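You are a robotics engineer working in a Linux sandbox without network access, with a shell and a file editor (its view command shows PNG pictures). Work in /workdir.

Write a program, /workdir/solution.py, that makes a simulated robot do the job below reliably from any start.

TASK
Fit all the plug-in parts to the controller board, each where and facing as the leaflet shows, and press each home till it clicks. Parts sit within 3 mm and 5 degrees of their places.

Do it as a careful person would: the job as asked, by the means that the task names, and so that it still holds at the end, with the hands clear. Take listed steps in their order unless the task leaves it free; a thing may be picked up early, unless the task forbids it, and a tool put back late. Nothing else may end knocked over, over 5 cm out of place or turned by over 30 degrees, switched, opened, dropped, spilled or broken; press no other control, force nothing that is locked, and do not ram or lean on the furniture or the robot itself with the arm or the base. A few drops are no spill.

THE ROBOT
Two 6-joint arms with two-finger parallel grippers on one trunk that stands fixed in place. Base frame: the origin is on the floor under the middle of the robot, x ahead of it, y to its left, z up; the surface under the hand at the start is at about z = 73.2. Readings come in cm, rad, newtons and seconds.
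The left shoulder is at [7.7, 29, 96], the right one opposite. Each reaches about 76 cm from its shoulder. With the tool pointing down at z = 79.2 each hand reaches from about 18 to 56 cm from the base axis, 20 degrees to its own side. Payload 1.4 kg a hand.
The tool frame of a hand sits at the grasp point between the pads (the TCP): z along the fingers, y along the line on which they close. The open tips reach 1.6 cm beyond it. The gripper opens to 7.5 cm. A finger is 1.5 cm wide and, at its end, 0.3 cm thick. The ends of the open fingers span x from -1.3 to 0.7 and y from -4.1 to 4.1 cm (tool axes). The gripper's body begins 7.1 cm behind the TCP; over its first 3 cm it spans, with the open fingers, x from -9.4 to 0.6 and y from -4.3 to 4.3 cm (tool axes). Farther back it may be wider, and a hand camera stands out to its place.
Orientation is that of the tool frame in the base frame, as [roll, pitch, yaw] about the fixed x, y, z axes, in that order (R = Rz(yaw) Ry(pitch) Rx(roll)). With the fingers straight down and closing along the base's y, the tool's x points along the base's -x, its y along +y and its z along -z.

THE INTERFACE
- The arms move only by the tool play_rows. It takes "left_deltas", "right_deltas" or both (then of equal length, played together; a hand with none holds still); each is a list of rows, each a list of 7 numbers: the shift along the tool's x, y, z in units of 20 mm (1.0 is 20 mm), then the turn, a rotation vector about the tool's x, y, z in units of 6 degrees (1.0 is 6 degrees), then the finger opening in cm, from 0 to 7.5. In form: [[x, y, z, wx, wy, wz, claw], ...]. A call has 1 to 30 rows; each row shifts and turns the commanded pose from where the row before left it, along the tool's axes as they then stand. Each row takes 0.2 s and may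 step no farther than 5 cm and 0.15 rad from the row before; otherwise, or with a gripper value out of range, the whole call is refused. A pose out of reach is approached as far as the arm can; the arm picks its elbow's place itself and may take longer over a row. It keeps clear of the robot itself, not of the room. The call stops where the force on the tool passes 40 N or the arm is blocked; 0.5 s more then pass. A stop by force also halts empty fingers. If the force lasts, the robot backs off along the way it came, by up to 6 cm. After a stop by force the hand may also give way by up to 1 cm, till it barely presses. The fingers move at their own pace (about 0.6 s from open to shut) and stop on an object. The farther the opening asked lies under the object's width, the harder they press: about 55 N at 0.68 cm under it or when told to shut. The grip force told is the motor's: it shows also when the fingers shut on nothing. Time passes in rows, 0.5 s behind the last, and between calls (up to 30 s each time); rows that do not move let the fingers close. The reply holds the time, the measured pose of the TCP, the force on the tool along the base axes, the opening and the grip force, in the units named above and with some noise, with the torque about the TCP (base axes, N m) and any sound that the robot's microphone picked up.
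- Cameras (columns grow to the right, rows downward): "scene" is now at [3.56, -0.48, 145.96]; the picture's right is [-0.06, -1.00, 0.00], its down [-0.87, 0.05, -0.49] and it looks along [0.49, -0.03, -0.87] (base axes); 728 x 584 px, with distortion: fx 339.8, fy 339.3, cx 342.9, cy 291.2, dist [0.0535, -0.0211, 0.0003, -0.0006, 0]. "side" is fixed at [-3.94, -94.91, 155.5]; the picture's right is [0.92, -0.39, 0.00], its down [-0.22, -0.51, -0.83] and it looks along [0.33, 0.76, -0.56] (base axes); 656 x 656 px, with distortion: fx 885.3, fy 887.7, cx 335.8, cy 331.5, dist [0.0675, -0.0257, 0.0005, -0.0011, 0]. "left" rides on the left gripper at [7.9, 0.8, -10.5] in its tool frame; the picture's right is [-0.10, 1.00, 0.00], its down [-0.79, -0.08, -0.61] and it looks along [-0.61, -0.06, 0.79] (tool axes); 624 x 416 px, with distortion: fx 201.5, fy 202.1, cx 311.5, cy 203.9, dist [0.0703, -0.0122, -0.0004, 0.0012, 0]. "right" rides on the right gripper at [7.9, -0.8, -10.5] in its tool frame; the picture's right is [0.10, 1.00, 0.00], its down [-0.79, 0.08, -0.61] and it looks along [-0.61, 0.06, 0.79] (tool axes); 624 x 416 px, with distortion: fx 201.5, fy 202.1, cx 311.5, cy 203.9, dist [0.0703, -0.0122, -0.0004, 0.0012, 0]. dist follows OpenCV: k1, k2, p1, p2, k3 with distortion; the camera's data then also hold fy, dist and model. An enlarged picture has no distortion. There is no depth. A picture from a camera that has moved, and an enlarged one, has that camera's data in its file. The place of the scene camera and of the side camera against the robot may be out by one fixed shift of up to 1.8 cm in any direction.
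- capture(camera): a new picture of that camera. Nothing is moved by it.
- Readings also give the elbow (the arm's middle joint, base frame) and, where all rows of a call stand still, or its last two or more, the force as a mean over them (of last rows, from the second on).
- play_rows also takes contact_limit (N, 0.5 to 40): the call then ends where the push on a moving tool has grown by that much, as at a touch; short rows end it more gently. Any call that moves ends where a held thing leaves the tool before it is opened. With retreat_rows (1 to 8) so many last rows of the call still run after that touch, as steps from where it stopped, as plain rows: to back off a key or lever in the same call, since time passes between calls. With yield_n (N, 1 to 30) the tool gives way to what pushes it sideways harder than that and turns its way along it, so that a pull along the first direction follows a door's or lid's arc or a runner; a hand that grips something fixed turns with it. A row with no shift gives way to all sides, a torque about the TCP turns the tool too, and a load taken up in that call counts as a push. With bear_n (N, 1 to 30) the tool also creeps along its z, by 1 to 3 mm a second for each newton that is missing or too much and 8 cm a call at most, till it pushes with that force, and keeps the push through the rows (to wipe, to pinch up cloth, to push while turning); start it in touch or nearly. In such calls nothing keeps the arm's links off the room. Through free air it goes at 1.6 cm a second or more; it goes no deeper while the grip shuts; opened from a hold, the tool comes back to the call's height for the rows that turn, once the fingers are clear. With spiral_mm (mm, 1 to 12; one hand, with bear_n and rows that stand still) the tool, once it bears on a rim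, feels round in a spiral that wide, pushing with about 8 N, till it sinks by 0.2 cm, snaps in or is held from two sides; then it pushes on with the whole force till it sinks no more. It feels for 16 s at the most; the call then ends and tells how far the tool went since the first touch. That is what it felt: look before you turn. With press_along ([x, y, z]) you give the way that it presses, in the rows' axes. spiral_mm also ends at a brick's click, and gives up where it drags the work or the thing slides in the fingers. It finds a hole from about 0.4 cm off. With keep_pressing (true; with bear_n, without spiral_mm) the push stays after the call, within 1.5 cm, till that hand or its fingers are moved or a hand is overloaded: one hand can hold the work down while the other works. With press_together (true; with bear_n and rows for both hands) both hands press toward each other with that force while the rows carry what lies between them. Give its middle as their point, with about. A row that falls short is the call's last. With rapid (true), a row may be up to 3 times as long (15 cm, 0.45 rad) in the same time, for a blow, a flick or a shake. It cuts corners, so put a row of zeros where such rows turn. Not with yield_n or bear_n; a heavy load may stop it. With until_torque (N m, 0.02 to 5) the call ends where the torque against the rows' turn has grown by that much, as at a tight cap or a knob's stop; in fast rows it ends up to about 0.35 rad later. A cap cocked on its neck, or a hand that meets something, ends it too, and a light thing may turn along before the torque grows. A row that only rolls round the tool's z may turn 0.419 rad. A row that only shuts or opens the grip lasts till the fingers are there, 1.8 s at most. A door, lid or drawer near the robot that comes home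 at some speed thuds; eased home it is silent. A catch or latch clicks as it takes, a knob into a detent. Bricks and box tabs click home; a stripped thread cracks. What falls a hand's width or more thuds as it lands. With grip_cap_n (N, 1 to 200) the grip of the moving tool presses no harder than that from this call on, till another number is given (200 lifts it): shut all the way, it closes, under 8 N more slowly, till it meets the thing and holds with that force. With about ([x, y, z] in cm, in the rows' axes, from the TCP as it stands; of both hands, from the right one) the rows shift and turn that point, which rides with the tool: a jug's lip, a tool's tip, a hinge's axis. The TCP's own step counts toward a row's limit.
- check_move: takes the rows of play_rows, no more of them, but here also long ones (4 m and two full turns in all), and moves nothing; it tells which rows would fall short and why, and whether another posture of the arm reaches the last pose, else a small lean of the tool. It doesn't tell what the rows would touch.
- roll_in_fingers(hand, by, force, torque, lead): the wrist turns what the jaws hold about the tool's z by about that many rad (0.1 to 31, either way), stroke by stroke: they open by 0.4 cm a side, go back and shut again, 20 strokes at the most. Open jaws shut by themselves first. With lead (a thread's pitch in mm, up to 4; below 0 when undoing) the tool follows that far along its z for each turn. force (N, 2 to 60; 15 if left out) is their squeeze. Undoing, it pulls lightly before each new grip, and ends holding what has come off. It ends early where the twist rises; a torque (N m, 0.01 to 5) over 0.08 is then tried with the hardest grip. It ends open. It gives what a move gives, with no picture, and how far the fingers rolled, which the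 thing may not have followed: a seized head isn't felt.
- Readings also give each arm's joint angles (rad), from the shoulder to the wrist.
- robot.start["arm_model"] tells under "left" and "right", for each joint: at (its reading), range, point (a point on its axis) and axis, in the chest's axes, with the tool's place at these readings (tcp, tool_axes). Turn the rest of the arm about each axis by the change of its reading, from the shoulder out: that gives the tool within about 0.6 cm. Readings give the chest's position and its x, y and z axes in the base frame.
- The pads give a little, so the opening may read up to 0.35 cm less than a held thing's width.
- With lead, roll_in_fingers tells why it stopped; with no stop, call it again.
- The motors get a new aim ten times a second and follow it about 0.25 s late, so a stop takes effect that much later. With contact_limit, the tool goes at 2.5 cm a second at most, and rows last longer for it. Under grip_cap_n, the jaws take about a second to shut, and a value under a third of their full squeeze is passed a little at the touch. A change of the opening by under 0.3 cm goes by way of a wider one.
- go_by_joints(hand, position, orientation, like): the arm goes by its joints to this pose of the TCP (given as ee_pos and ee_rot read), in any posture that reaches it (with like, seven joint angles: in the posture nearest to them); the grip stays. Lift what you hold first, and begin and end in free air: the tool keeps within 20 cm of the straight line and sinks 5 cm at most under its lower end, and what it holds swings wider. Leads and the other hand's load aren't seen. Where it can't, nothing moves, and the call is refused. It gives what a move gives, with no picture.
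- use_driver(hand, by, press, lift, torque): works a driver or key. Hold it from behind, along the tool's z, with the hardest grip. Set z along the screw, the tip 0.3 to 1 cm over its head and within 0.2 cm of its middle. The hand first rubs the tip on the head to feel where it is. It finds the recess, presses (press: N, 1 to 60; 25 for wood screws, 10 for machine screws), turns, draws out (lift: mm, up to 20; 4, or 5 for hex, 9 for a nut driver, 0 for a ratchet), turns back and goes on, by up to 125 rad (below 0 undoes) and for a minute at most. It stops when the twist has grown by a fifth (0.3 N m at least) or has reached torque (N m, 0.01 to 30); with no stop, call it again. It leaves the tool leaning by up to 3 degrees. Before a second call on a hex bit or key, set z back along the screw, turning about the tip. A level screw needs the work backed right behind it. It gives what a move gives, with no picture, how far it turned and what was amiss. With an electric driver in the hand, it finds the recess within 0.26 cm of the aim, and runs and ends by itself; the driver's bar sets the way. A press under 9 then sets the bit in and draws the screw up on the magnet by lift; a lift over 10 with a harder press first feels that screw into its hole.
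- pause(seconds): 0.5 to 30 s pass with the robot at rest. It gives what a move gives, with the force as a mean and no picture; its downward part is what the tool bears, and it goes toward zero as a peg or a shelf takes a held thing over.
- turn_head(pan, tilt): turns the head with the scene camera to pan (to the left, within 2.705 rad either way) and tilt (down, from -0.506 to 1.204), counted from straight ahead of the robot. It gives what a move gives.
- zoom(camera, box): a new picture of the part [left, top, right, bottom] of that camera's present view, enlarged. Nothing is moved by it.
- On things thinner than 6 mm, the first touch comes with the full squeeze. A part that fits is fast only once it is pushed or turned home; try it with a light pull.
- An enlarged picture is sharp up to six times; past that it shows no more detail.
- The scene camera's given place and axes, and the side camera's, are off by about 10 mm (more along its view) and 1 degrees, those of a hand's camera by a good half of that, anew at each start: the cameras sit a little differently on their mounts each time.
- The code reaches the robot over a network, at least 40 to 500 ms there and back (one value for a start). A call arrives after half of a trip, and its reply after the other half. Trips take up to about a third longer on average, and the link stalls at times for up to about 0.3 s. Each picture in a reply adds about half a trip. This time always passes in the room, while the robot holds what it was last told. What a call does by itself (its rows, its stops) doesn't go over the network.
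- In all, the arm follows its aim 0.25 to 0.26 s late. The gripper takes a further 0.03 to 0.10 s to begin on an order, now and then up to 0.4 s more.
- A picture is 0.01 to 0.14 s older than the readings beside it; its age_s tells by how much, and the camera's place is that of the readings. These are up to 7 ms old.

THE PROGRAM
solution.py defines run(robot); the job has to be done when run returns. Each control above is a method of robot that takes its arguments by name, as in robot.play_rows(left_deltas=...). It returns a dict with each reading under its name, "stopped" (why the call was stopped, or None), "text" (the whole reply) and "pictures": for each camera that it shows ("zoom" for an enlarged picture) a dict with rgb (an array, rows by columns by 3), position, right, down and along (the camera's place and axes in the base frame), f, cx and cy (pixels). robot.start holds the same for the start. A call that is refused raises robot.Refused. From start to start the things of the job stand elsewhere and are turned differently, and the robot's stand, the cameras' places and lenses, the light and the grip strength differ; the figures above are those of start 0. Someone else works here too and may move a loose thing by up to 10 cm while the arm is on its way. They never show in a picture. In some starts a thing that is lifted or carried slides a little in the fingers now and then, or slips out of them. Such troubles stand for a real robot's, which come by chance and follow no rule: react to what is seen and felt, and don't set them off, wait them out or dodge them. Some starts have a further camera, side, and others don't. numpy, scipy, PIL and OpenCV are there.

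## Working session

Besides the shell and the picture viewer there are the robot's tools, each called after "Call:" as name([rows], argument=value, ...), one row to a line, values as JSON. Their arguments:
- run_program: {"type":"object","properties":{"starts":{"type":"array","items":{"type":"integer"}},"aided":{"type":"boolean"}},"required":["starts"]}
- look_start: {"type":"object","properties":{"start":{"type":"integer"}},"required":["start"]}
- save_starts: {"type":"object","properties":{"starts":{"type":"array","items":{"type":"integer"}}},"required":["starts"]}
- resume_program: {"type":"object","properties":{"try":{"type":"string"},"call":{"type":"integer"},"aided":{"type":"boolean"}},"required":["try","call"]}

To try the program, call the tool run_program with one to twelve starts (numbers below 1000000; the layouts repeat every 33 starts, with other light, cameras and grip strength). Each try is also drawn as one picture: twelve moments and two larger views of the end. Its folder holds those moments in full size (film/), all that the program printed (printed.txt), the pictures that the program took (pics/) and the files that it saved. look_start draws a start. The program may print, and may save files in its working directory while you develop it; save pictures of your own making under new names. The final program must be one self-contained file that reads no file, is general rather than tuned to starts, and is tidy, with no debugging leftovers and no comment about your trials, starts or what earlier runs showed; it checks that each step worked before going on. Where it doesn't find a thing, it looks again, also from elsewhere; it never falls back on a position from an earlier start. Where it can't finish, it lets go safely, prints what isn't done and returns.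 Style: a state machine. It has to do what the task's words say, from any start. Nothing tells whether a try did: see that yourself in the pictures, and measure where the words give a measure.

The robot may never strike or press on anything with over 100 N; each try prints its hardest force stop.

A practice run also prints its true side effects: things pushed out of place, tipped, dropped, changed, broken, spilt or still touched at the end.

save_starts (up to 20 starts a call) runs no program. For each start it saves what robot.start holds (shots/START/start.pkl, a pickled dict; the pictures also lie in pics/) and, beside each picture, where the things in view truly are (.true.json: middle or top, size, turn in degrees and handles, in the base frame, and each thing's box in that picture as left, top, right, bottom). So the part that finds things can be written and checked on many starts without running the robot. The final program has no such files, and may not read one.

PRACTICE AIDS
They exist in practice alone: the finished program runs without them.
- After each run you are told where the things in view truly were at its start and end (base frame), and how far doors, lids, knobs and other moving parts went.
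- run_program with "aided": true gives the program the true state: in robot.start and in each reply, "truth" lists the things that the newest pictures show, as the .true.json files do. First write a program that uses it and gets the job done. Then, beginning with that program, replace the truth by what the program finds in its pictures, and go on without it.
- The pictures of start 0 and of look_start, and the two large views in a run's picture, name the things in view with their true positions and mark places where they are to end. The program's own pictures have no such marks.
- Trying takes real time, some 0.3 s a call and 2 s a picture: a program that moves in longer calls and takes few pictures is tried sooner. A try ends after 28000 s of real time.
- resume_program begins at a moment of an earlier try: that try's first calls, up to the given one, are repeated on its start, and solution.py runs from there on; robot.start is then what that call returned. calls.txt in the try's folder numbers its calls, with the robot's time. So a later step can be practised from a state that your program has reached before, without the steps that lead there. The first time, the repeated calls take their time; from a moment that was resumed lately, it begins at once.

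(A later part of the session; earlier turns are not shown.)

```bash
cd /workdir; cat src/geom.py src/things.py
```

```text
import functools
import itertools
import math

import cv2
import numpy as np
from scipy.spatial import ConvexHull
from scipy.spatial.transform import Rotation

# ---------------------------------------------------------------- poses (4 x 4, cm)

def unit(v):
    v = np.asarray(v, float)
    return v / max(np.linalg.norm(v), 1e-12)


def dot(a, b):
    return np.einsum("...i,...i->...", a, b)


def rot(v):
    return cv2.Rodrigues(np.asarray(v, float))[0]


def rotvec(R):
    return Rotation.from_matrix(R[:3, :3]).as_rotvec()


def rx(a):
    c, s = math.cos(a), math.sin(a)
    return np.array([[1, 0, 0], [0, c, -s], [0, s, c]], float)


def ry(a):
    c, s = math.cos(a), math.sin(a)
    return np.array([[c, 0, s], [0, 1, 0], [-s, 0, c]], float)


def rz(a):
    c, s = math.cos(a), math.sin(a)
    return np.array([[c, -s, 0], [s, c, 0], [0, 0, 1]], float)


def pose(R=None, p=(0, 0, 0)):
    T = np.eye(4)
    if R is not None:
        T[:3, :3] = R
    T[:3, 3] = p
    return T


def inv(T):
    return pose(T[:3, :3].T, -T[:3, :3].T @ T[:3, 3])


def apply(T, P):
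    return np.asarray(P, float) @ T[:3, :3].T + T[:3, 3]


def shifted(T, d):
    return pose(T[:3, :3], T[:3, 3] + np.asarray(d, float))


def turned(T, v, about):
    """T turned by the rotation vector v about a point, both in T's parent frame."""
    R = rot(v)
    return pose(R @ T[:3, :3], R @ (T[:3, 3] - about) + about)


def angle_between(A, B):
    return math.acos(min(1.0, max(-1.0, (np.sum(A[:3, :3] * B[:3, :3]) - 1) / 2)))


def blend(A, B, s):
    R = A[:3, :3] @ rot(s * rotvec(A[:3, :3].T @ B[:3, :3]))
    return pose(R, (1 - s) * A[:3, 3] + s * B[:3, 3])


def wrap(a):
    return (a + math.pi) % (2 * math.pi) - math.pi


def skew(v):
    return np.array([[0, -v[2], v[1]], [v[2], 0, -v[0]], [-v[1], v[0], 0]], float)


# ---------------------------------------------------------------- arm kinematics

SIDE = {"left": 1, "right": -1}
JOINT_LOW = np.array([-2.583, -1.536, 0.035, -1.536, -1.536, -2.059])
JOINT_HIGH = np.array([3.019, 2.059, 3.054, 1.536, 1.536, 2.059])
UPPER_ARM = 26.4
FOREARM = math.hypot(6.0, 24.5)
FOREARM_BEND = math.atan2(-6.0, 24.5)
WRIST_LINK = 7.4
WRIST_TO_TCP = np.array([4.4, 0.0, 16.64])
SHOULDER_Z = 96.0


def joints_of(reply, hand):
    q = np.array(reply[hand + "_joint angles"], float)[[0, 1, 3, 4, 5, 6]]
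    q[4] -= math.pi / 2
    return q


def arm_chain(hand, q):
    """The tool's pose, and a point on and the axis of each of the six joints."""
    s = -SIDE[hand]
    base = np.array([6.0, -30.0 * s, SHOULDER_Z])
    H = rz(s * q[0])
    out, across = H[:, 0], H[:, 1]
    up = np.array([0.0, 0.0, 1.0])

    def link(length, a):
        return length * (math.sin(a) * out + math.cos(a) * up)

    shoulder = base + 2.0 * out
    elbow = shoulder + link(UPPER_ARM, q[1])
    knuckle = elbow + link(FOREARM, q[1] + q[2] + FOREARM_BEND)
    pitch = q[1] + q[2] + q[3]
    wrist = knuckle + link(WRIST_LINK, pitch)
    R4 = H @ ry(pitch)
    R = R4 @ rx(s * q[4]) @ rz(s * q[5])
    points = np.array([base, shoulder, elbow, knuckle, wrist, wrist])
    axes = np.array([s * up, across, across, across, s * R4[:, 0], s * R[:, 2]])
    return pose(R, wrist + R @ WRIST_TO_TCP), points, axes


def forward(hand, q):
    return arm_chain(hand, q)[0]


def inverse(hand, T):
    """Joint angles (elbow up) for one or many tool poses. Limits aren't checked; out of reach the elbow is stretched."""
    s = -SIDE[hand]
    R = T[..., :3, :3]
    x, y, z = np.moveaxis(T[..., :3, 3] - R @ WRIST_TO_TCP - (6.0, -30.0 * s, SHOULDER_Z), -1, 0)
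    heading = np.arctan2(y, x)
    cos, sin = np.cos(heading)[..., None], np.sin(heading)[..., None]
    out, across = cos * R[..., 0, :] + sin * R[..., 1, :], cos * R[..., 1, :] - sin * R[..., 0, :]
    pitch = np.arctan2(out[..., 2], R[..., 2, 2]) % (2 * math.pi)
    r, z = np.hypot(x, y) - 2.0 - WRIST_LINK * np.sin(pitch), z - WRIST_LINK * np.cos(pitch)
    bend = np.arccos(np.clip((r * r + z * z - UPPER_ARM ** 2 - FOREARM ** 2) / (2 * UPPER_ARM * FOREARM), -1, 1))
    q1 = np.arctan2(r, z) - np.arctan2(FOREARM * np.sin(bend), UPPER_ARM + FOREARM * np.cos(bend))
    q2 = bend - FOREARM_BEND
    return np.stack([s * heading, q1, q2, wrap(pitch - q1 - q2), s * np.arcsin(np.clip(-across[..., 2], -1, 1)),
                     s * np.arctan2(across[..., 0], across[..., 1])], -1)


def joint_margin(q):
    """How far (rad) the joints are from their limits and the elbow from being stretched."""
    return np.minimum(np.minimum(q - JOINT_LOW, JOINT_HIGH - q).min(-1), 0.5 * (q[..., 2] + FOREARM_BEND - 0.2))


def read_pose(reply, hand):
    return pose(Rotation.from_euler("xyz", reply[hand + "_ee_rot"]).as_matrix(), reply[hand + "_ee_pos"])


def tool_frame(z, y):
    z = unit(z)
    y = unit(y - np.dot(y, z) * z)
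    return np.column_stack([np.cross(y, z), y, z])
from vision import *

# ---------------------------------------------------------------- the board and its parts
# Axes of the board and of a fitted part: x to the right, y to the back, z up.
# The board's origin is the middle of its top; a part's is the middle of its pins' ends.

BOARD_HEIGHT = 2.06
DRIVER_PLACES = (-4.5, -1.5, 1.5, 4.5)


def box(x, y, width, depth, z0, z1, material, weight=1.0):
    return x - width / 2, x + width / 2, y - depth / 2, y + depth / 2, z0, z1, material, weight


def socket(x, y, width, depth, height, slot_width, slot_depth, material):
    wall_x, wall_y = (width - slot_width) / 2, (depth - slot_depth) / 2
    return ([box(x, y + s * (depth - wall_y) / 2, width, wall_y, 0, height, material) for s in (-1, 1)] +
            [box(x + s * (width - wall_x) / 2, y, wall_x, slot_depth, 0, height, material) for s in (-1, 1)])


def board_model():
    boxes = [box(0, 0, 18.0, 12.28, -0.16, 0, "pcb"), box(0, -0.25, 20.9, 14.8, -BOARD_HEIGHT, -1.26, "steel", 0)]
    for s in (-1, 1):
        boxes += [box(11.6 * s, -0.25, 2.3, 2.4, -BOARD_HEIGHT, -1.7, "steel", 0),
                  box(11.75 * s, -0.25, 0.9, 0.9, -1.7, -1.35, "silver", 0), box(7.0 * s, 3.62, 1.41, 1.41, 0, 1.16, "white")]
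        boxes += socket(-5.0, -0.374 + 0.888 * s, 5.07, 0.548, 0.79, 4.77, 0.17, "white")
    for x, colour in zip(DRIVER_PLACES, ("blue", "blue", "blue", "purple")):
        for s, material in ((-1, "red"), (1, colour)):
            boxes += socket(x + 0.638 * s, 3.62, 0.544, 2.256, 0.785, 0.19, 1.89, material)
    boxes.append(box(0.8, -0.27, 1.72, 2.3, 0, 1.06, "white"))
    boxes += socket(5.805, -0.366, 2.8, 0.64, 1.34, 2.53, 0.26, "white")
    for x, width, material in ((-6.6, 2.366, "green"), (-3.41, 1.859, "orange"), (-0.505, 1.343, "grey")):
        boxes += socket(x, -4.576, width, 1.027, 1.064, width - 0.342, 0.685, material)
    for x in (3.0, 6.407):
        boxes += socket(x, -4.566, 1.865, 0.526, 0.86, 1.55, 0.21, "white") + [box(x, -4.566, 0.3, 0.21, 0, 0.86, "white")]
    return Model(boxes)


def driver_model(colour):
    boxes = [box(0, 0, 1.515, 2.03, 0.86, 1.015, colour), (-0.7575, -0.425, -1.015, 1.015, 1.015, 1.15, "red"),
             box(0.15, 0, 1.1, 1.38, 1.015, 1.34, colour)]
    boxes += [box(0.15 + 0.2465 * i, 0, 0.114, 1.38, 1.34, 2.32, colour) for i in range(-2, 3)]
    for s, material in ((-1, "red"), (1, "black")):
        boxes.append(box(0.635 * s, 0, 0.25, 2.03, 0.61, 0.86, material))
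        boxes += [box(0.635 * s, 0.254 * (i - 3.5), 0.064, 0.064, 0, 0.61, "gold", 0.4) for i in range(8)]
    return Model(boxes)


def processor_model():
    boxes = [box(0, 0, 5.1, 2.11, 0.87, 1.03, "blue"), (-2.01, 0.78, -0.83, 0.83, 1.03, 1.79, "silver"),
             (1.12, 2.44, -0.8, 0.8, 1.03, 1.22, "white")]
    for s in (-1, 1):
        boxes.append(box(0, 0.889 * s, 4.85, 0.25, 0.62, 0.87, "black"))
        boxes += [box(0.254 * (i - 9), 0.889 * s, 0.064, 0.064, 0, 0.62, "gold", 0.3) for i in range(19)]
    return Model(boxes)


def relay_model():
    return Model([box(0, 0, 1.53, 2.25, 0.92, 3.4, "yellow"), box(0, 0.735, 1.35, 0.543, 3.3, 3.404, "black"),
                  box(0, -0.63, 0.5, 0.08, 0, 0.92, "gold", 0.5)] +
                 [box(0.407 * s, 0.59, 0.08, 0.467, 0, 0.92, "gold", 0.5) for s in (-1, 1)])


def card_model():
    return Model([box(0, 0, 2.4, 0.206, 0, 3.2, "black"), (-1.045, 1.045, -0.107, 0, 1.35, 3.09, "white")])


def plug_model(poles, colour):
    boxes = [box(0, 0, 0.508 * poles + 0.09, 1.5, 0.8, 2.08, colour),
             box(0, 0.14, 0.508 * poles - 0.06, 0.617, 0, 0.8, colour)]
    for x in 0.508 * (np.arange(poles) - (poles - 1) / 2):
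        boxes += [box(x, 0.337, 0.35, 0.528, 2.0, 2.084, "black"), box(x, -0.75, 0.3, 0.04, 1.45, 1.75, "silver", 0.1)]
    return Model(boxes)


def fuse_model(colour):
    return Model([box(0, 0, 1.87, 0.39, 0.68, 1.8, colour), box(0, 0, 1.9, 0.48, 1.8, 1.93, colour)] +
                 [box(0.48 * s, 0, 0.51, 0.065, 0, 0.68, "silver") for s in (-1, 1)])


def bridge_model():
    boxes = [box(0, 0, 15.4, 4.35, 2.77, 3.12, "orange")]
    for s in (-1, 1):
        boxes += [box(7.0 * s, 0, 1.3, 2.15, 0.92, 2.77, "orange"), box(7.0 * s, 0, 0.5, 0.5, 0, 0.92, "orange", 0.3),
                  box(2.61 * s, 0, 3.93, 3.93, 3.12, 4.08, "black")]
    return Model(boxes)


def resting_turns(model):
    """The turns that lay a model on each side on which it can lie."""
    volumes = (model.hi - model.lo).prod(1)
    middle = volumes @ (model.lo + model.hi) / 2 / volumes.sum()
    planes = ConvexHull(model.corners).equations
    gaps = -(planes[:, :3] @ middle + planes[:, 3])
    downs = [np.array([0.0, 0.0, -1.0])]
    for k in np.argsort(gaps):
        down = planes[k, :3]
        if (gaps[k] * planes[:, :3] @ down - gaps).max() < 1e-6 and max(down @ d for d in downs) < 0.98:
            downs.append(down)
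    return [tool_frame(-down, np.eye(3)[1 if abs(down[1]) < 0.7 else 2]).T for down in downs]


class Kind:
    """A kind of part: its shape, how deep it goes into its socket and where it may be gripped.

    A grip is a box (x0, x1, y0, y1, z0, z1) and the axes along which the fingers may close on it."""

    def __init__(self, name, model, depth, grips, reversible=False):
        self.name, self.model, self.depth, self.grips, self.reversible = name, model, depth, grips, reversible
        areas = np.sort(model.hi - model.lo, axis=1)[:, 1:].prod(1)
        shares = np.bincount(model.material, areas) / areas.sum()
        self.colour = shares.argmax()
        self.shares = {m: share for m, share in enumerate(shares) if share > 0.07}
        self.drab = np.ptp(COLOURS[self.colour]) < 20
        self.rests = resting_turns(model)
        self.feet = model.corners[model.corners[:, 2] < 0.01]
        self.stands = np.ptp(self.feet[:, 1]) > 0.4


def driver_kind(colour):
    return Kind(colour + " driver", driver_model(colour), 0.61,
                [((-0.4, 0.7, -0.69, 0.69, 1.15, 2.32), (0, 1)), ((-0.7575, 0.7575, -1.015, 1.015, 0.55, 1.1), (0, 1))])


def plug_kind(poles, colour):
    half = 0.254 * poles + 0.045
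    return Kind(colour + " plug", plug_model(poles, colour), 0.8, [((-half, half, -0.75, 0.75, 0.8, 2.08), (0, 1))])


def fuse_kind(colour):
    return Kind(colour + " fuse", fuse_model(colour), 0.68, [((-0.95, 0.95, -0.24, 0.24, 0.68, 1.93), (0, 1))], True)


BOARD = board_model()
STANDOFFS = np.array([(8.5 * s, 5.65 * t) for s in (-1, 1) for t in (-1, 1)])
KINDS = {kind.name: kind for kind in (
    driver_kind("blue"), driver_kind("purple"),
    Kind("processor", processor_model(), 0.62,
         [((-2.01, 0.78, -0.83, 0.83, 1.03, 1.79), (1,)), ((-2.0, 2.0, -1.055, 1.055, 0.55, 1.03), (1,))]),
    Kind("relay", relay_model(), 0.92, [((-0.765, 0.765, -1.125, 1.125, 0.92, 3.4), (0, 1))]),
    Kind("card", card_model(), 1.15, [((-1.2, 1.2, -0.107, 0.107, 0.0, 3.2), (0, 1))]),
    plug_kind(4, "green"), plug_kind(3, "orange"), plug_kind(2, "grey"), fuse_kind("red"), fuse_kind("green"),
    Kind("bridge", bridge_model(), 0.92,
         [((-5.2, 5.2, -2.175, 2.175, 2.77, 3.12), (1,))] +
         [((x - 1.965, x + 1.965, -1.965, 1.965, 3.12, 4.08), (1,)) for x in (-2.61, 2.61)], True))}

# The leaflet's steps in their order: the place's name, the part, and where its origin ends on the board.
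STEPS = (
    ("X", "blue driver", (-4.5, 3.62, 0.175)), ("Y", "blue driver", (-1.5, 3.62, 0.175)),
    ("Z", "blue driver", (1.5, 3.62, 0.175)), ("E", "purple driver", (4.5, 3.62, 0.175)),
    ("CPU", "processor", (-5.0, -0.374, 0.17)), ("HEAT", "relay", (0.8, -0.32, 0.14)),
    ("CARD", "card", (5.805, -0.366, 0.19)), ("POWER", "green plug", (-6.6, -4.716, 0.26)),
    ("BED", "orange plug", (-3.41, -4.716, 0.26)), ("FAN", "grey plug", (-0.505, -4.716, 0.26)),
    ("10 A", "red fuse", (3.0, -4.566, 0.18)), ("30 A", "green fuse", (6.407, -4.566, 0.18)),
    ("posts", "bridge", (0.0, 3.62, 0.24)))


def board_with(steps):
    """The board's model with the parts of these steps in their places, less their pins."""
    boxes = list(BOARD.boxes)
    for _, name, place in steps:
        boxes += [(*(np.array(b[:6]) + np.repeat(place, 2)), *b[6:]) for b in KINDS[name].model.boxes if b[5] > KINDS[name].depth]
    return Model(boxes)


# ---------------------------------------------------------------- the gripper (tool axes)

TIP = 1.6
# Sections through a finger: z, the least and the greatest x, and its thickness behind the pad.
FINGER = ((1.6, -0.63, 0.45, 0.3), (0.0, -1.94, 0.5, 0.51), (-1.4, -3.2, 0.54, 0.74), (-3.5, -5.5, 0.6, 1.6),
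          (-4.6, -9.4, 0.65, 2.4), (-5.7, -9.4, 0.7, 2.6))
# The outline of a finger as the hand's own camera sees it.
FINGER_OUTLINE = np.array([(-2.41, 0, -0.7), (-1.94, 0, 0), (-1.43, 0, 0.6), (-0.61, 0, 1.58), (0.32, 0, 1.6),
                           (0.4, 0.13, 1.6), (0.4, 0.24, 1.6), (0.45, 0.3, 1.39), (0.5, 0.51, 0),
                           (0.54, 0.74, -1.38), (0.6, 1.59, -3.5)])


class Hull:
    """The convex hull of some points, grown by a margin."""

    def __init__(self, points, margin=0.0):
        planes = np.unique(ConvexHull(points).equations.round(4), axis=0)
        self.normals, self.levels = planes[:, :3], margin - planes[:, 3]

    def depths(self, C, rays):
        room = self.levels - self.normals @ inv(C)[:3, 3]
        rate = rays @ C[:3, :3] @ self.normals.T
        reach = room / np.where(np.abs(rate) < 1e-9, 1e-9, rate)
        near, far = np.where(rate < 0, reach, 0).max(1), np.where(rate >= 0, reach, np.inf).min(1)
        return np.where(near < far, near, np.inf)

    def gap(self, x, y, z):
        """About how far points lie outside."""
        gap = -np.inf
        for (a, b, c), level in zip(self.normals.tolist(), self.levels.tolist()):
            gap = np.maximum(gap, a * x + b * y + c * z - level)
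        return gap


def finger_hulls(side):
    corners = [[(x, side * y, z) for x in (x0, x1) for y in (0, thick)] for z, x0, x1, thick in FINGER]
    return [Hull(sum(corners[:3], []), 0.04), Hull(sum(corners[2:4], []), 0.1), Hull(sum(corners[3:], []), 0.1)]


def finger_section(z):
    """A finger's least and greatest x and its thickness at z."""
    table = np.array(FINGER)[::-1]
    return [np.interp(z, table[:, 0], table[:, k]) for k in (1, 2, 3)]


def finger_points(levels, spacing):
    """Points on both fingers, as x, y, z and the side (-1 or 1) to which they move with the opening."""
    points = []
    for z in levels:
        x0, x1, thick = finger_section(z)
        points += [(x, side * y, z, side) for x in np.linspace(x0, x1, int((x1 - x0) / spacing) + 2)
                   for y in (0, thick) for side in (-1, 1)]
    return np.array(points, np.float32)


def ring(x, z, radius):
    return np.array([(x + radius * math.cos(a), radius * math.sin(a), z) for a in np.arange(8) * math.pi / 4])


FINGER_HULLS = {side: finger_hulls(side) for side in (-1, 1)}
PALM = np.array([(x, y, z) for x in np.linspace(-9.4, 0.7, 7) for y in np.linspace(-4.5, 4.5, 6) for z in (-5.7, -8.5)])
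WRIST = np.vstack([ring(-4.4, -12, 2.9), ring(-4.4, -16.5, 4.5), ring(-4.4, -21, 4.5)])
CAMERA_BLOCK = np.vstack([(6.7, -2.2, -13.2) + CORNERS * (3.0, 4.4, 3.2), [(3.5, -1.5, -9.5), (3.5, 1.5, -9.5)]])
BODY_HULLS = [Hull(points, 0.1) for points in (PALM, WRIST, CAMERA_BLOCK)]
TIP_POINTS = finger_points((1.6, 1.25, 0.8, 0.3, -0.4, -1.4), 0.42)
BODY_POINTS = np.vstack([finger_points((-2.4, -3.5, -4.6), 1.6),
                         np.pad(np.vstack([PALM, WRIST, CAMERA_BLOCK]), ((0, 0), (0, 1)))]).astype(np.float32)
CAMERA_PLACE = np.array([7.9, 0.0, -10.5])


def gripper_hulls(T, width):
    """The hulls of a gripper at a pose, each with its own pose."""
    return [(hull, T) for hull in BODY_HULLS] + [(hull, T @ pose(None, (0, side * width / 2, 0)))
                                                 for side in (-1, 1) for hull in FINGER_HULLS[side]]
```

```bash
cd /workdir; cat src/vision.py
```

```text
from geom import *

# ---------------------------------------------------------------- box models and their fit to pictures

# Material: colour (RGB) of an upper face in ordinary light, darkest and brightest share of it that is to be expected.
MATERIALS = {
    "blue": ((32, 66, 142), 0.3, 1.6), "purple": ((82, 44, 130), 0.3, 1.6),
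    "red": ((190, 50, 46), 0.28, 1.4), "yellow": ((214, 175, 45), 0.3, 1.35),
    "orange": ((222, 123, 50), 0.3, 1.35), "green": ((60, 148, 80), 0.26, 1.5),
    "grey": ((146, 149, 159), 0.3, 1.4), "white": ((205, 205, 206), 0.3, 1.4),
    "black": ((44, 44, 48), 0.2, 1.9), "gold": ((105, 90, 48), 0.25, 2.0),
    "silver": ((160, 160, 164), 0.3, 1.7), "pcb": ((42, 110, 65), 0.35, 1.6),
    "steel": ((84, 92, 103), 0.35, 1.6), "pink": ((189, 137, 151), 0.35, 1.3),
}
MATERIAL_INDEX = {name: i for i, name in enumerate(MATERIALS)}
COLOURS = np.array([m[0] for m in MATERIALS.values()], np.float32)
SHADES = np.array([m[1:] for m in MATERIALS.values()], np.float32)
GREY = np.full(3, 1 / 3, np.float32)
CORNERS = np.array([(i, j, k) for i in (0, 1) for j in (0, 1) for k in (0, 1)], float)


def tint_misfit(rgb, colour, shade, sheen=0.38):
    """How far colours are from what a colour can look like in shade or with some sheen; 1 is doubtful."""
    level, own_level = rgb @ GREY, colour @ GREY + 1e-3
    tint, own_tint = rgb - level[..., None], colour - own_level[..., None]
    plain = level / own_level
    by_tint = dot(tint, own_tint) / (dot(own_tint, own_tint) + 1e-3)
    rest = tint - np.clip(by_tint, (1 - sheen) * plain, 1.2 * plain)[..., None] * own_tint
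    off_level = np.log((plain + 0.02) / np.clip(plain + 0.02, shade[..., 0], shade[..., 1])) / 0.25
    return np.sqrt(dot(rest, rest) / (0.13 * level + 5.0) ** 2 + off_level ** 2)


def colour_misfit(rgb, material):
    return tint_misfit(rgb, COLOURS[material], SHADES[material])


class Picture:
    """An undistorted picture with its camera's told pose T."""

    def __init__(self, rgb, f, cx, cy, T):
        self.rgb, self.f, self.c, self.T = rgb, f, np.array([cx, cy], float), T
        self.size = np.array(rgb.shape[1::-1])
        self.blockers = []
        self.balance(1.0)

    def balance(self, gains):
        self.image = cv2.GaussianBlur(self.rgb * np.float32(gains), (0, 0), 0.7)
        self.backdrop = None

    @classmethod
    def of(cls, p):
        axes = Rotation.from_matrix(np.column_stack([p["right"], p["down"], p["along"]])).as_matrix()
        return cls(np.ascontiguousarray(p["rgb"]), p["f"], p["cx"], p["cy"], pose(axes, p["position"]))

    def project(self, P):
        return self.c + self.f * P[..., :2] / np.maximum(P[..., 2:], 0.5)

    def rays(self, uv):
        return np.concatenate([(uv - self.c) / self.f, np.ones(uv.shape[:-1] + (1,))], -1)

    def inside(self, uv, margin=0.0):
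        return np.all((uv >= margin) & (uv <= self.size - 1 - margin), axis=-1)

    def sample(self, uv):
        flat = uv.reshape(len(uv), -1, 2).astype(np.float32)
        got = cv2.remap(self.image, flat, None, cv2.INTER_LINEAR, borderMode=cv2.BORDER_REPLICATE)
        return got.reshape(uv.shape[:-1] + (3,))

    def hidden(self, P):
        """Which points (camera frame) lie behind one of the blockers."""
        out = np.zeros(len(P), bool)
        for blocker, C in self.blockers:
            out |= blocker.depths(C, P / P[:, 2:]) < P[:, 2] - 0.06
        return out


class Model:
    """A rigid thing of boxes: (x0, x1, y0, y1, z0, z1, material[, weight of its edges])."""

    def __init__(self, boxes):
        self.boxes = boxes
        spans = np.array([b[:6] for b in boxes], float).reshape(-1, 3, 2)
        self.lo, self.hi = spans.min(2), spans.max(2)
        self.material = np.array([MATERIAL_INDEX[b[6]] for b in boxes])
        self.weight = np.array([b[7] if len(b) > 7 else 1.0 for b in boxes])
        self.low, self.high = self.lo.min(0), self.hi.max(0)
        self.centre = (self.low + self.high) / 2
        self.radius = np.linalg.norm(self.high - self.low) / 2
        self.corners = (self.lo[:, None] + CORNERS * (self.hi - self.lo)[:, None]).reshape(-1, 3)
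        self.outline = self.low + CORNERS * (self.high - self.low)
        self.sampled = {}

    def cast(self, C, rays):
        """Depth, box and face (0..5) that each camera ray meets first; C is the model's pose in the camera."""
        if len(rays) > 8000:
            return tuple(map(np.concatenate, zip(self.cast(C, rays[:8000]), self.cast(C, rays[8000:]))))
        origin = inv(C)[:3, 3].astype(np.float32)
        d = (rays @ C[:3, :3]).astype(np.float32)
        step = 1 / np.where(np.abs(d) < 1e-7, np.float32(1e-7), d)
        lo, hi = self.lo.astype(np.float32) - origin, self.hi.astype(np.float32) - origin
        near, far, entries = None, None, []
        for k in range(3):
            a, b = step[:, k, None] * lo[:, k], step[:, k, None] * hi[:, k]
            entries.append(np.minimum(a, b))
            near = entries[k] if k == 0 else np.maximum(near, entries[k])
            far = np.maximum(a, b) if k == 0 else np.minimum(far, np.maximum(a, b))
        near = np.where((near < far) & (near > 0), near, np.inf)
        box = near.argmin(1)
        rows = np.arange(len(d))
        depth = near[rows, box]
        axis = np.argmax([e[rows, box] for e in entries], axis=0)
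        return depth, np.where(np.isfinite(depth), box, -1), 2 * axis + (d[rows, axis] < 0)

    def depths(self, C, rays):
        return self.cast(C, rays)[0]

    def edge_points(self, spacing):
        """Points along all box edges: box, place in the box (0..1 each way) and the edge's axis."""
        key = round(2 * math.log2(spacing))
        if key not in self.sampled:
            box, place, axis = [], [], []
            for i in np.flatnonzero(self.weight > 0):
                for a in range(3):
                    n = int((self.hi[i, a] - self.lo[i, a]) / 2 ** (key / 2) + 0.3)
                    if n:
                        p = np.repeat(CORNERS[CORNERS[:, a] == 0], n, axis=0)
                        p[:, a] = np.tile((np.arange(n) + 0.75) / (n + 0.5), 4)
                        box.append(np.full(4 * n, i))
                        place.append(p)
                        axis.append(np.full(4 * n, a))
            self.sampled[key] = tuple(np.concatenate(x) for x in (box, place, axis))
        return self.sampled[key]

    def points(self, box, place):
        return self.lo[box] + place * (self.hi[box] - self.lo[box])


class Edges:
    """The points of a model's edges that a picture should show, with the materials on their two sides."""

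    def __init__(self, model, picture, C, pixels=5.0):
        distance = max(apply(C, model.centre)[2], 5.0)
        box, place, axis = model.edge_points(pixels * distance / picture.f)
        P = model.points(box, place)
        eye = inv(C)[:3, 3]
        facing = np.where(place == 0, eye < P, np.where(place == 1, eye > P, False)).any(1)
        Q = apply(C, P)
        keep = facing & (Q[:, 2] > 3) & picture.inside(picture.project(Q), 4)
        keep[keep] = ~picture.hidden(Q[keep])
        box, place, axis, P, Q = box[keep], place[keep], axis[keep], P[keep], Q[keep]
        uv = picture.project(Q)
        normal = edge_normals(picture, C, Q, axis)
        (da, ba, fa), (db, bb, fb) = (model.cast(C, picture.rays(uv + s * normal * 0.0015 * picture.f / distance))
                                      for s in (-1, 1))
        ma, mb = np.where(ba >= 0, model.material[ba], -1), np.where(bb >= 0, model.material[bb], -1)
        seen = np.abs(np.minimum(da, db) - Q[:, 2]) < 0.025
        seen &= (ma != mb) | (fa != fb)
        seen &= np.abs((C[:3, :3].T[axis] * Q).sum(1)) < 0.97 * np.linalg.norm(Q, axis=1)
        self.box, self.place, self.axis, self.P = box[seen], place[seen], axis[seen], P[seen]
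        self.sides = np.column_stack([ma, mb])[seen]
        self.faces = np.column_stack([fa, fb])[seen]
        self.weight = model.weight[self.box] * np.where(ma == mb, 0.5, 1.0)[seen]

    def search(self, picture, C, reach):
        """Where each point's edge lies in the picture: pixels, normals and how clear the find is (0..1)."""
        Q = apply(C, self.P)
        uv, normal = picture.project(Q), edge_normals(picture, C, Q, self.axis)
        n = int(math.ceil(reach)) + 1
        steps = np.arange(-n - 2, n + 3, dtype=np.float32)
        line = uv[:, None] + steps[:, None] * normal[:, None]
        along = 1.2 * normal[:, None, ::-1] * (1, -1)
        rgb = (picture.sample(line) + picture.sample(line + along) + picture.sample(line - along)) / 3
        slope = np.linalg.norm(rgb[:, 3:-1] - rgb[:, 1:-3], axis=2)
        score = slope / (slope + 0.1 * rgb[:, 2:-2].mean(2) + 8.0)
        for side, colours in enumerate((rgb[:, :-4], rgb[:, 4:])):
            material = self.sides[:, side, None]
            fits = 1 / (1 + (colour_misfit(colours, np.maximum(material, 0)) / 1.5) ** 2)
            score *= np.where(material >= 0, 0.1 + 0.9 * fits, 0.8)
        expected = COLOURS[self.sides[:, 1]] - COLOURS[self.sides[:, 0]]
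        known = (self.sides >= 0).all(1) & (self.sides[:, 0] != self.sides[:, 1])
        against = np.einsum("ksc,kc->ks", rgb[:, 3:-1] - rgb[:, 1:-3], expected) < 0
        score = np.where(known[:, None] & against, 0.4 * score, score)[:, 1:-1]
        peak = (slope[:, 1:-1] >= slope[:, :-2]) & (slope[:, 1:-1] > slope[:, 2:])
        offsets = steps[3:-3]
        best = np.argmax(score * peak * np.exp(-0.7 * (offsets / reach) ** 2), axis=1)
        rows = np.arange(len(uv))
        a, b, c = (slope[rows, best + k] for k in range(3))
        shift = offsets[best] + np.clip(0.5 * (a - c) / np.minimum(a - 2 * b + c, -1e-6), -0.5, 0.5)
        return uv + shift[:, None] * normal, normal, (score * peak)[rows, best]


def edge_normals(picture, C, Q, axis):
    t = picture.project(Q + 0.01 * C[:3, :3].T[axis]) - picture.project(Q)
    t /= np.linalg.norm(t, axis=1, keepdims=True) + 1e-12
    return t[:, ::-1] * (1, -1)


def edge_system(picture, Q, found, normal, pivot):
    """Pixel misses along the normals, and their change with a turn about the pivot and a shift (camera axes)."""
    miss = ((found - picture.project(Q)) * normal).sum(1)
    g = np.column_stack([normal, -(normal * Q[:, :2]).sum(1) / Q[:, 2]]) * (picture.f / Q[:, 2:])
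    return miss, np.hstack([np.cross(Q - pivot, g), g])


class Fit:
    """A fitted pose T, its information matrix (turn about the model's centre, shift) and the share of edges met."""

    def __init__(self, T, information, support, count):
        self.T, self.information, self.support, self.count = T, information, support, count


def fit(model, views, T, reaches=(8, 5, 3, 2, 2), prior=None, pixels=5.0):
    """Fit the pose T of a model to views: (picture, its camera's pose). prior is (pose, information matrix)."""
    views = [(picture, inv(camera)) for picture, camera in views]
    H, support, count, edges, placed = np.zeros((6, 6)), 0.0, 0, None, None
    for reach in reaches:
        if placed is None or angle_between(placed, T) > 0.04 or np.linalg.norm(placed[:3, 3] - T[:3, 3]) > 0.25:
            edges, placed = [Edges(model, picture, V @ T, pixels) for picture, V in views], T
        used = [(picture, V, e, e.search(picture, V @ T, reach)) for (picture, V), e in zip(views, edges) if len(e.P)]
        count = sum(len(e.P) for e in edges)
        if count < 8:
            return Fit(T, np.zeros((6, 6)), 0.0, count)
        for scale in (reach * 0.6, reach * 0.35, reach * 0.25):
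            centre = apply(T, model.centre)
            H, b, met, total = np.zeros((6, 6)), np.zeros(6), 0.0, 0.0
            for picture, V, e, (found, normal, clear) in used:
                miss, J = edge_system(picture, apply(V @ T, e.P), found, normal, apply(V, centre))
                J = np.hstack([J[:, :3] @ V[:3, :3], J[:, 3:] @ V[:3, :3]])
                w = e.weight * clear / (1 + (miss / max(scale, 0.6)) ** 2) ** 2
                H += J.T @ (J * w[:, None]) * 0.5
                b += J.T @ (miss * w) * 0.5
                met += np.sum(e.weight * np.minimum(clear / 0.3, 1) / (1 + (miss / 1.2) ** 4))
                total += e.weight.sum()
            support = met / total
            A = H + np.diag([3.0, 3.0, 3.0, 1.0, 1.0, 1.0])
            if prior is not None:
                A = A + prior[1]
                b = b + prior[1] @ pose_error(prior[0], T, model.centre)
            step = np.linalg.solve(A, b)
            T = shifted(turned(T, step[:3], centre), step[3:])
    return Fit(T, H, support, count)


def pose_error(goal, T, point):
    """The turn about a point of T's own and the shift of that point that take T to the goal."""
    return np.concatenate([rotvec(goal[:3, :3] @ T[:3, :3].T), apply(goal, point) - apply(T, point)])


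def information(turn, shift):
    return np.diag(1 / np.concatenate([np.broadcast_to(turn, 3), np.broadcast_to(shift, 3)]) ** 2)


def best_shift(model, picture, C, radius, pixels=5.0):
    """C turned about the camera so that the model's edges meet the picture's best, within radius pixels."""
    e = Edges(model, picture, C, pixels)
    if len(e.P) < 8:
        return C
    Q = apply(C, e.P)
    uv, normal = picture.project(Q), edge_normals(picture, C, Q, e.axis)
    shrink = 2 if radius > 12 else 1
    lo = np.maximum(uv.min(0) - radius - 6, 0).astype(int)
    hi = np.minimum(uv.max(0) + radius + 7, picture.size).astype(int)
    image = cv2.GaussianBlur(picture.image[lo[1]:hi[1], lo[0]:hi[0]], (0, 0), 0.5 * shrink)[::shrink, ::shrink]
    gx, gy = (cv2.Sobel(image, cv2.CV_32F, 1 - k, k) / 4 for k in (0, 1))
    floor = 0.12 * image.mean(2) + 10
    r = int(radius / shrink)
    pad = r + 3
    maps = []
    for k in range(8):
        g = np.linalg.norm(gx * math.cos(k * math.pi / 8) + gy * math.sin(k * math.pi / 8), axis=2)
        full = np.sqrt((gx ** 2 + gy ** 2).sum(2)) + 1e-3
        maps.append(np.pad(cv2.blur(g / (g + floor) * (g / full) ** 3, (2, 2)), pad))
    likely = {m: np.pad(0.15 + 0.85 / (1 + (colour_misfit(image, m) / 1.5) ** 2), pad)
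              for m in np.unique(e.sides[e.sides >= 0])}
    total = np.zeros((2 * r + 1, 2 * r + 1), np.float32)
    direction = np.round(np.arctan2(normal[:, 1], normal[:, 0]) / (math.pi / 8)).astype(int) % 8

    def window(a, p):
        x, y = np.round((p - lo) / shrink).astype(int) + 3
        return a[y:y + 2 * r + 1, x:x + 2 * r + 1]

    for i in np.linspace(0, len(uv) - 1, min(len(uv), 700)).astype(int):
        s = e.weight[i] * window(maps[direction[i]], uv[i])
        for side, sign in enumerate((-1, 1)):
            if e.sides[i, side] >= 0:
                s = s * window(likely[e.sides[i, side]], uv[i] + 2.5 * sign * normal[i])
        total += s
    y, x = np.unravel_index(np.argmax(total), total.shape)
    middle = uv.mean(0)
    a, b = (unit(picture.rays(p)) for p in (middle, middle + shrink * np.array([x - r, y - r])))
    return turned(C, np.cross(a, b), np.zeros(3))


def find_near(model, picture, C, radius, turns=(0.0,), prior=None, pixels=5.0):
    """The best fit around a roughly known pose C in the camera, tried at several turns about the line of sight."""
    best = None
    for angle in turns:
        centre = apply(C, model.centre)
        start = best_shift(model, picture, turned(C, angle * unit(centre), centre), radius, pixels)
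        first = min(12.0, max(3.0, 0.06 * model.radius * picture.f / centre[2]))
        got = fit(model, [(picture, np.eye(4))], start, (first, 0.7 * first, 0.5 * first, 2.5, 2, 2),
                  None if prior is None else (start, prior), pixels)
        if best is None or got.support > best.support:
            best = got
    return best
```

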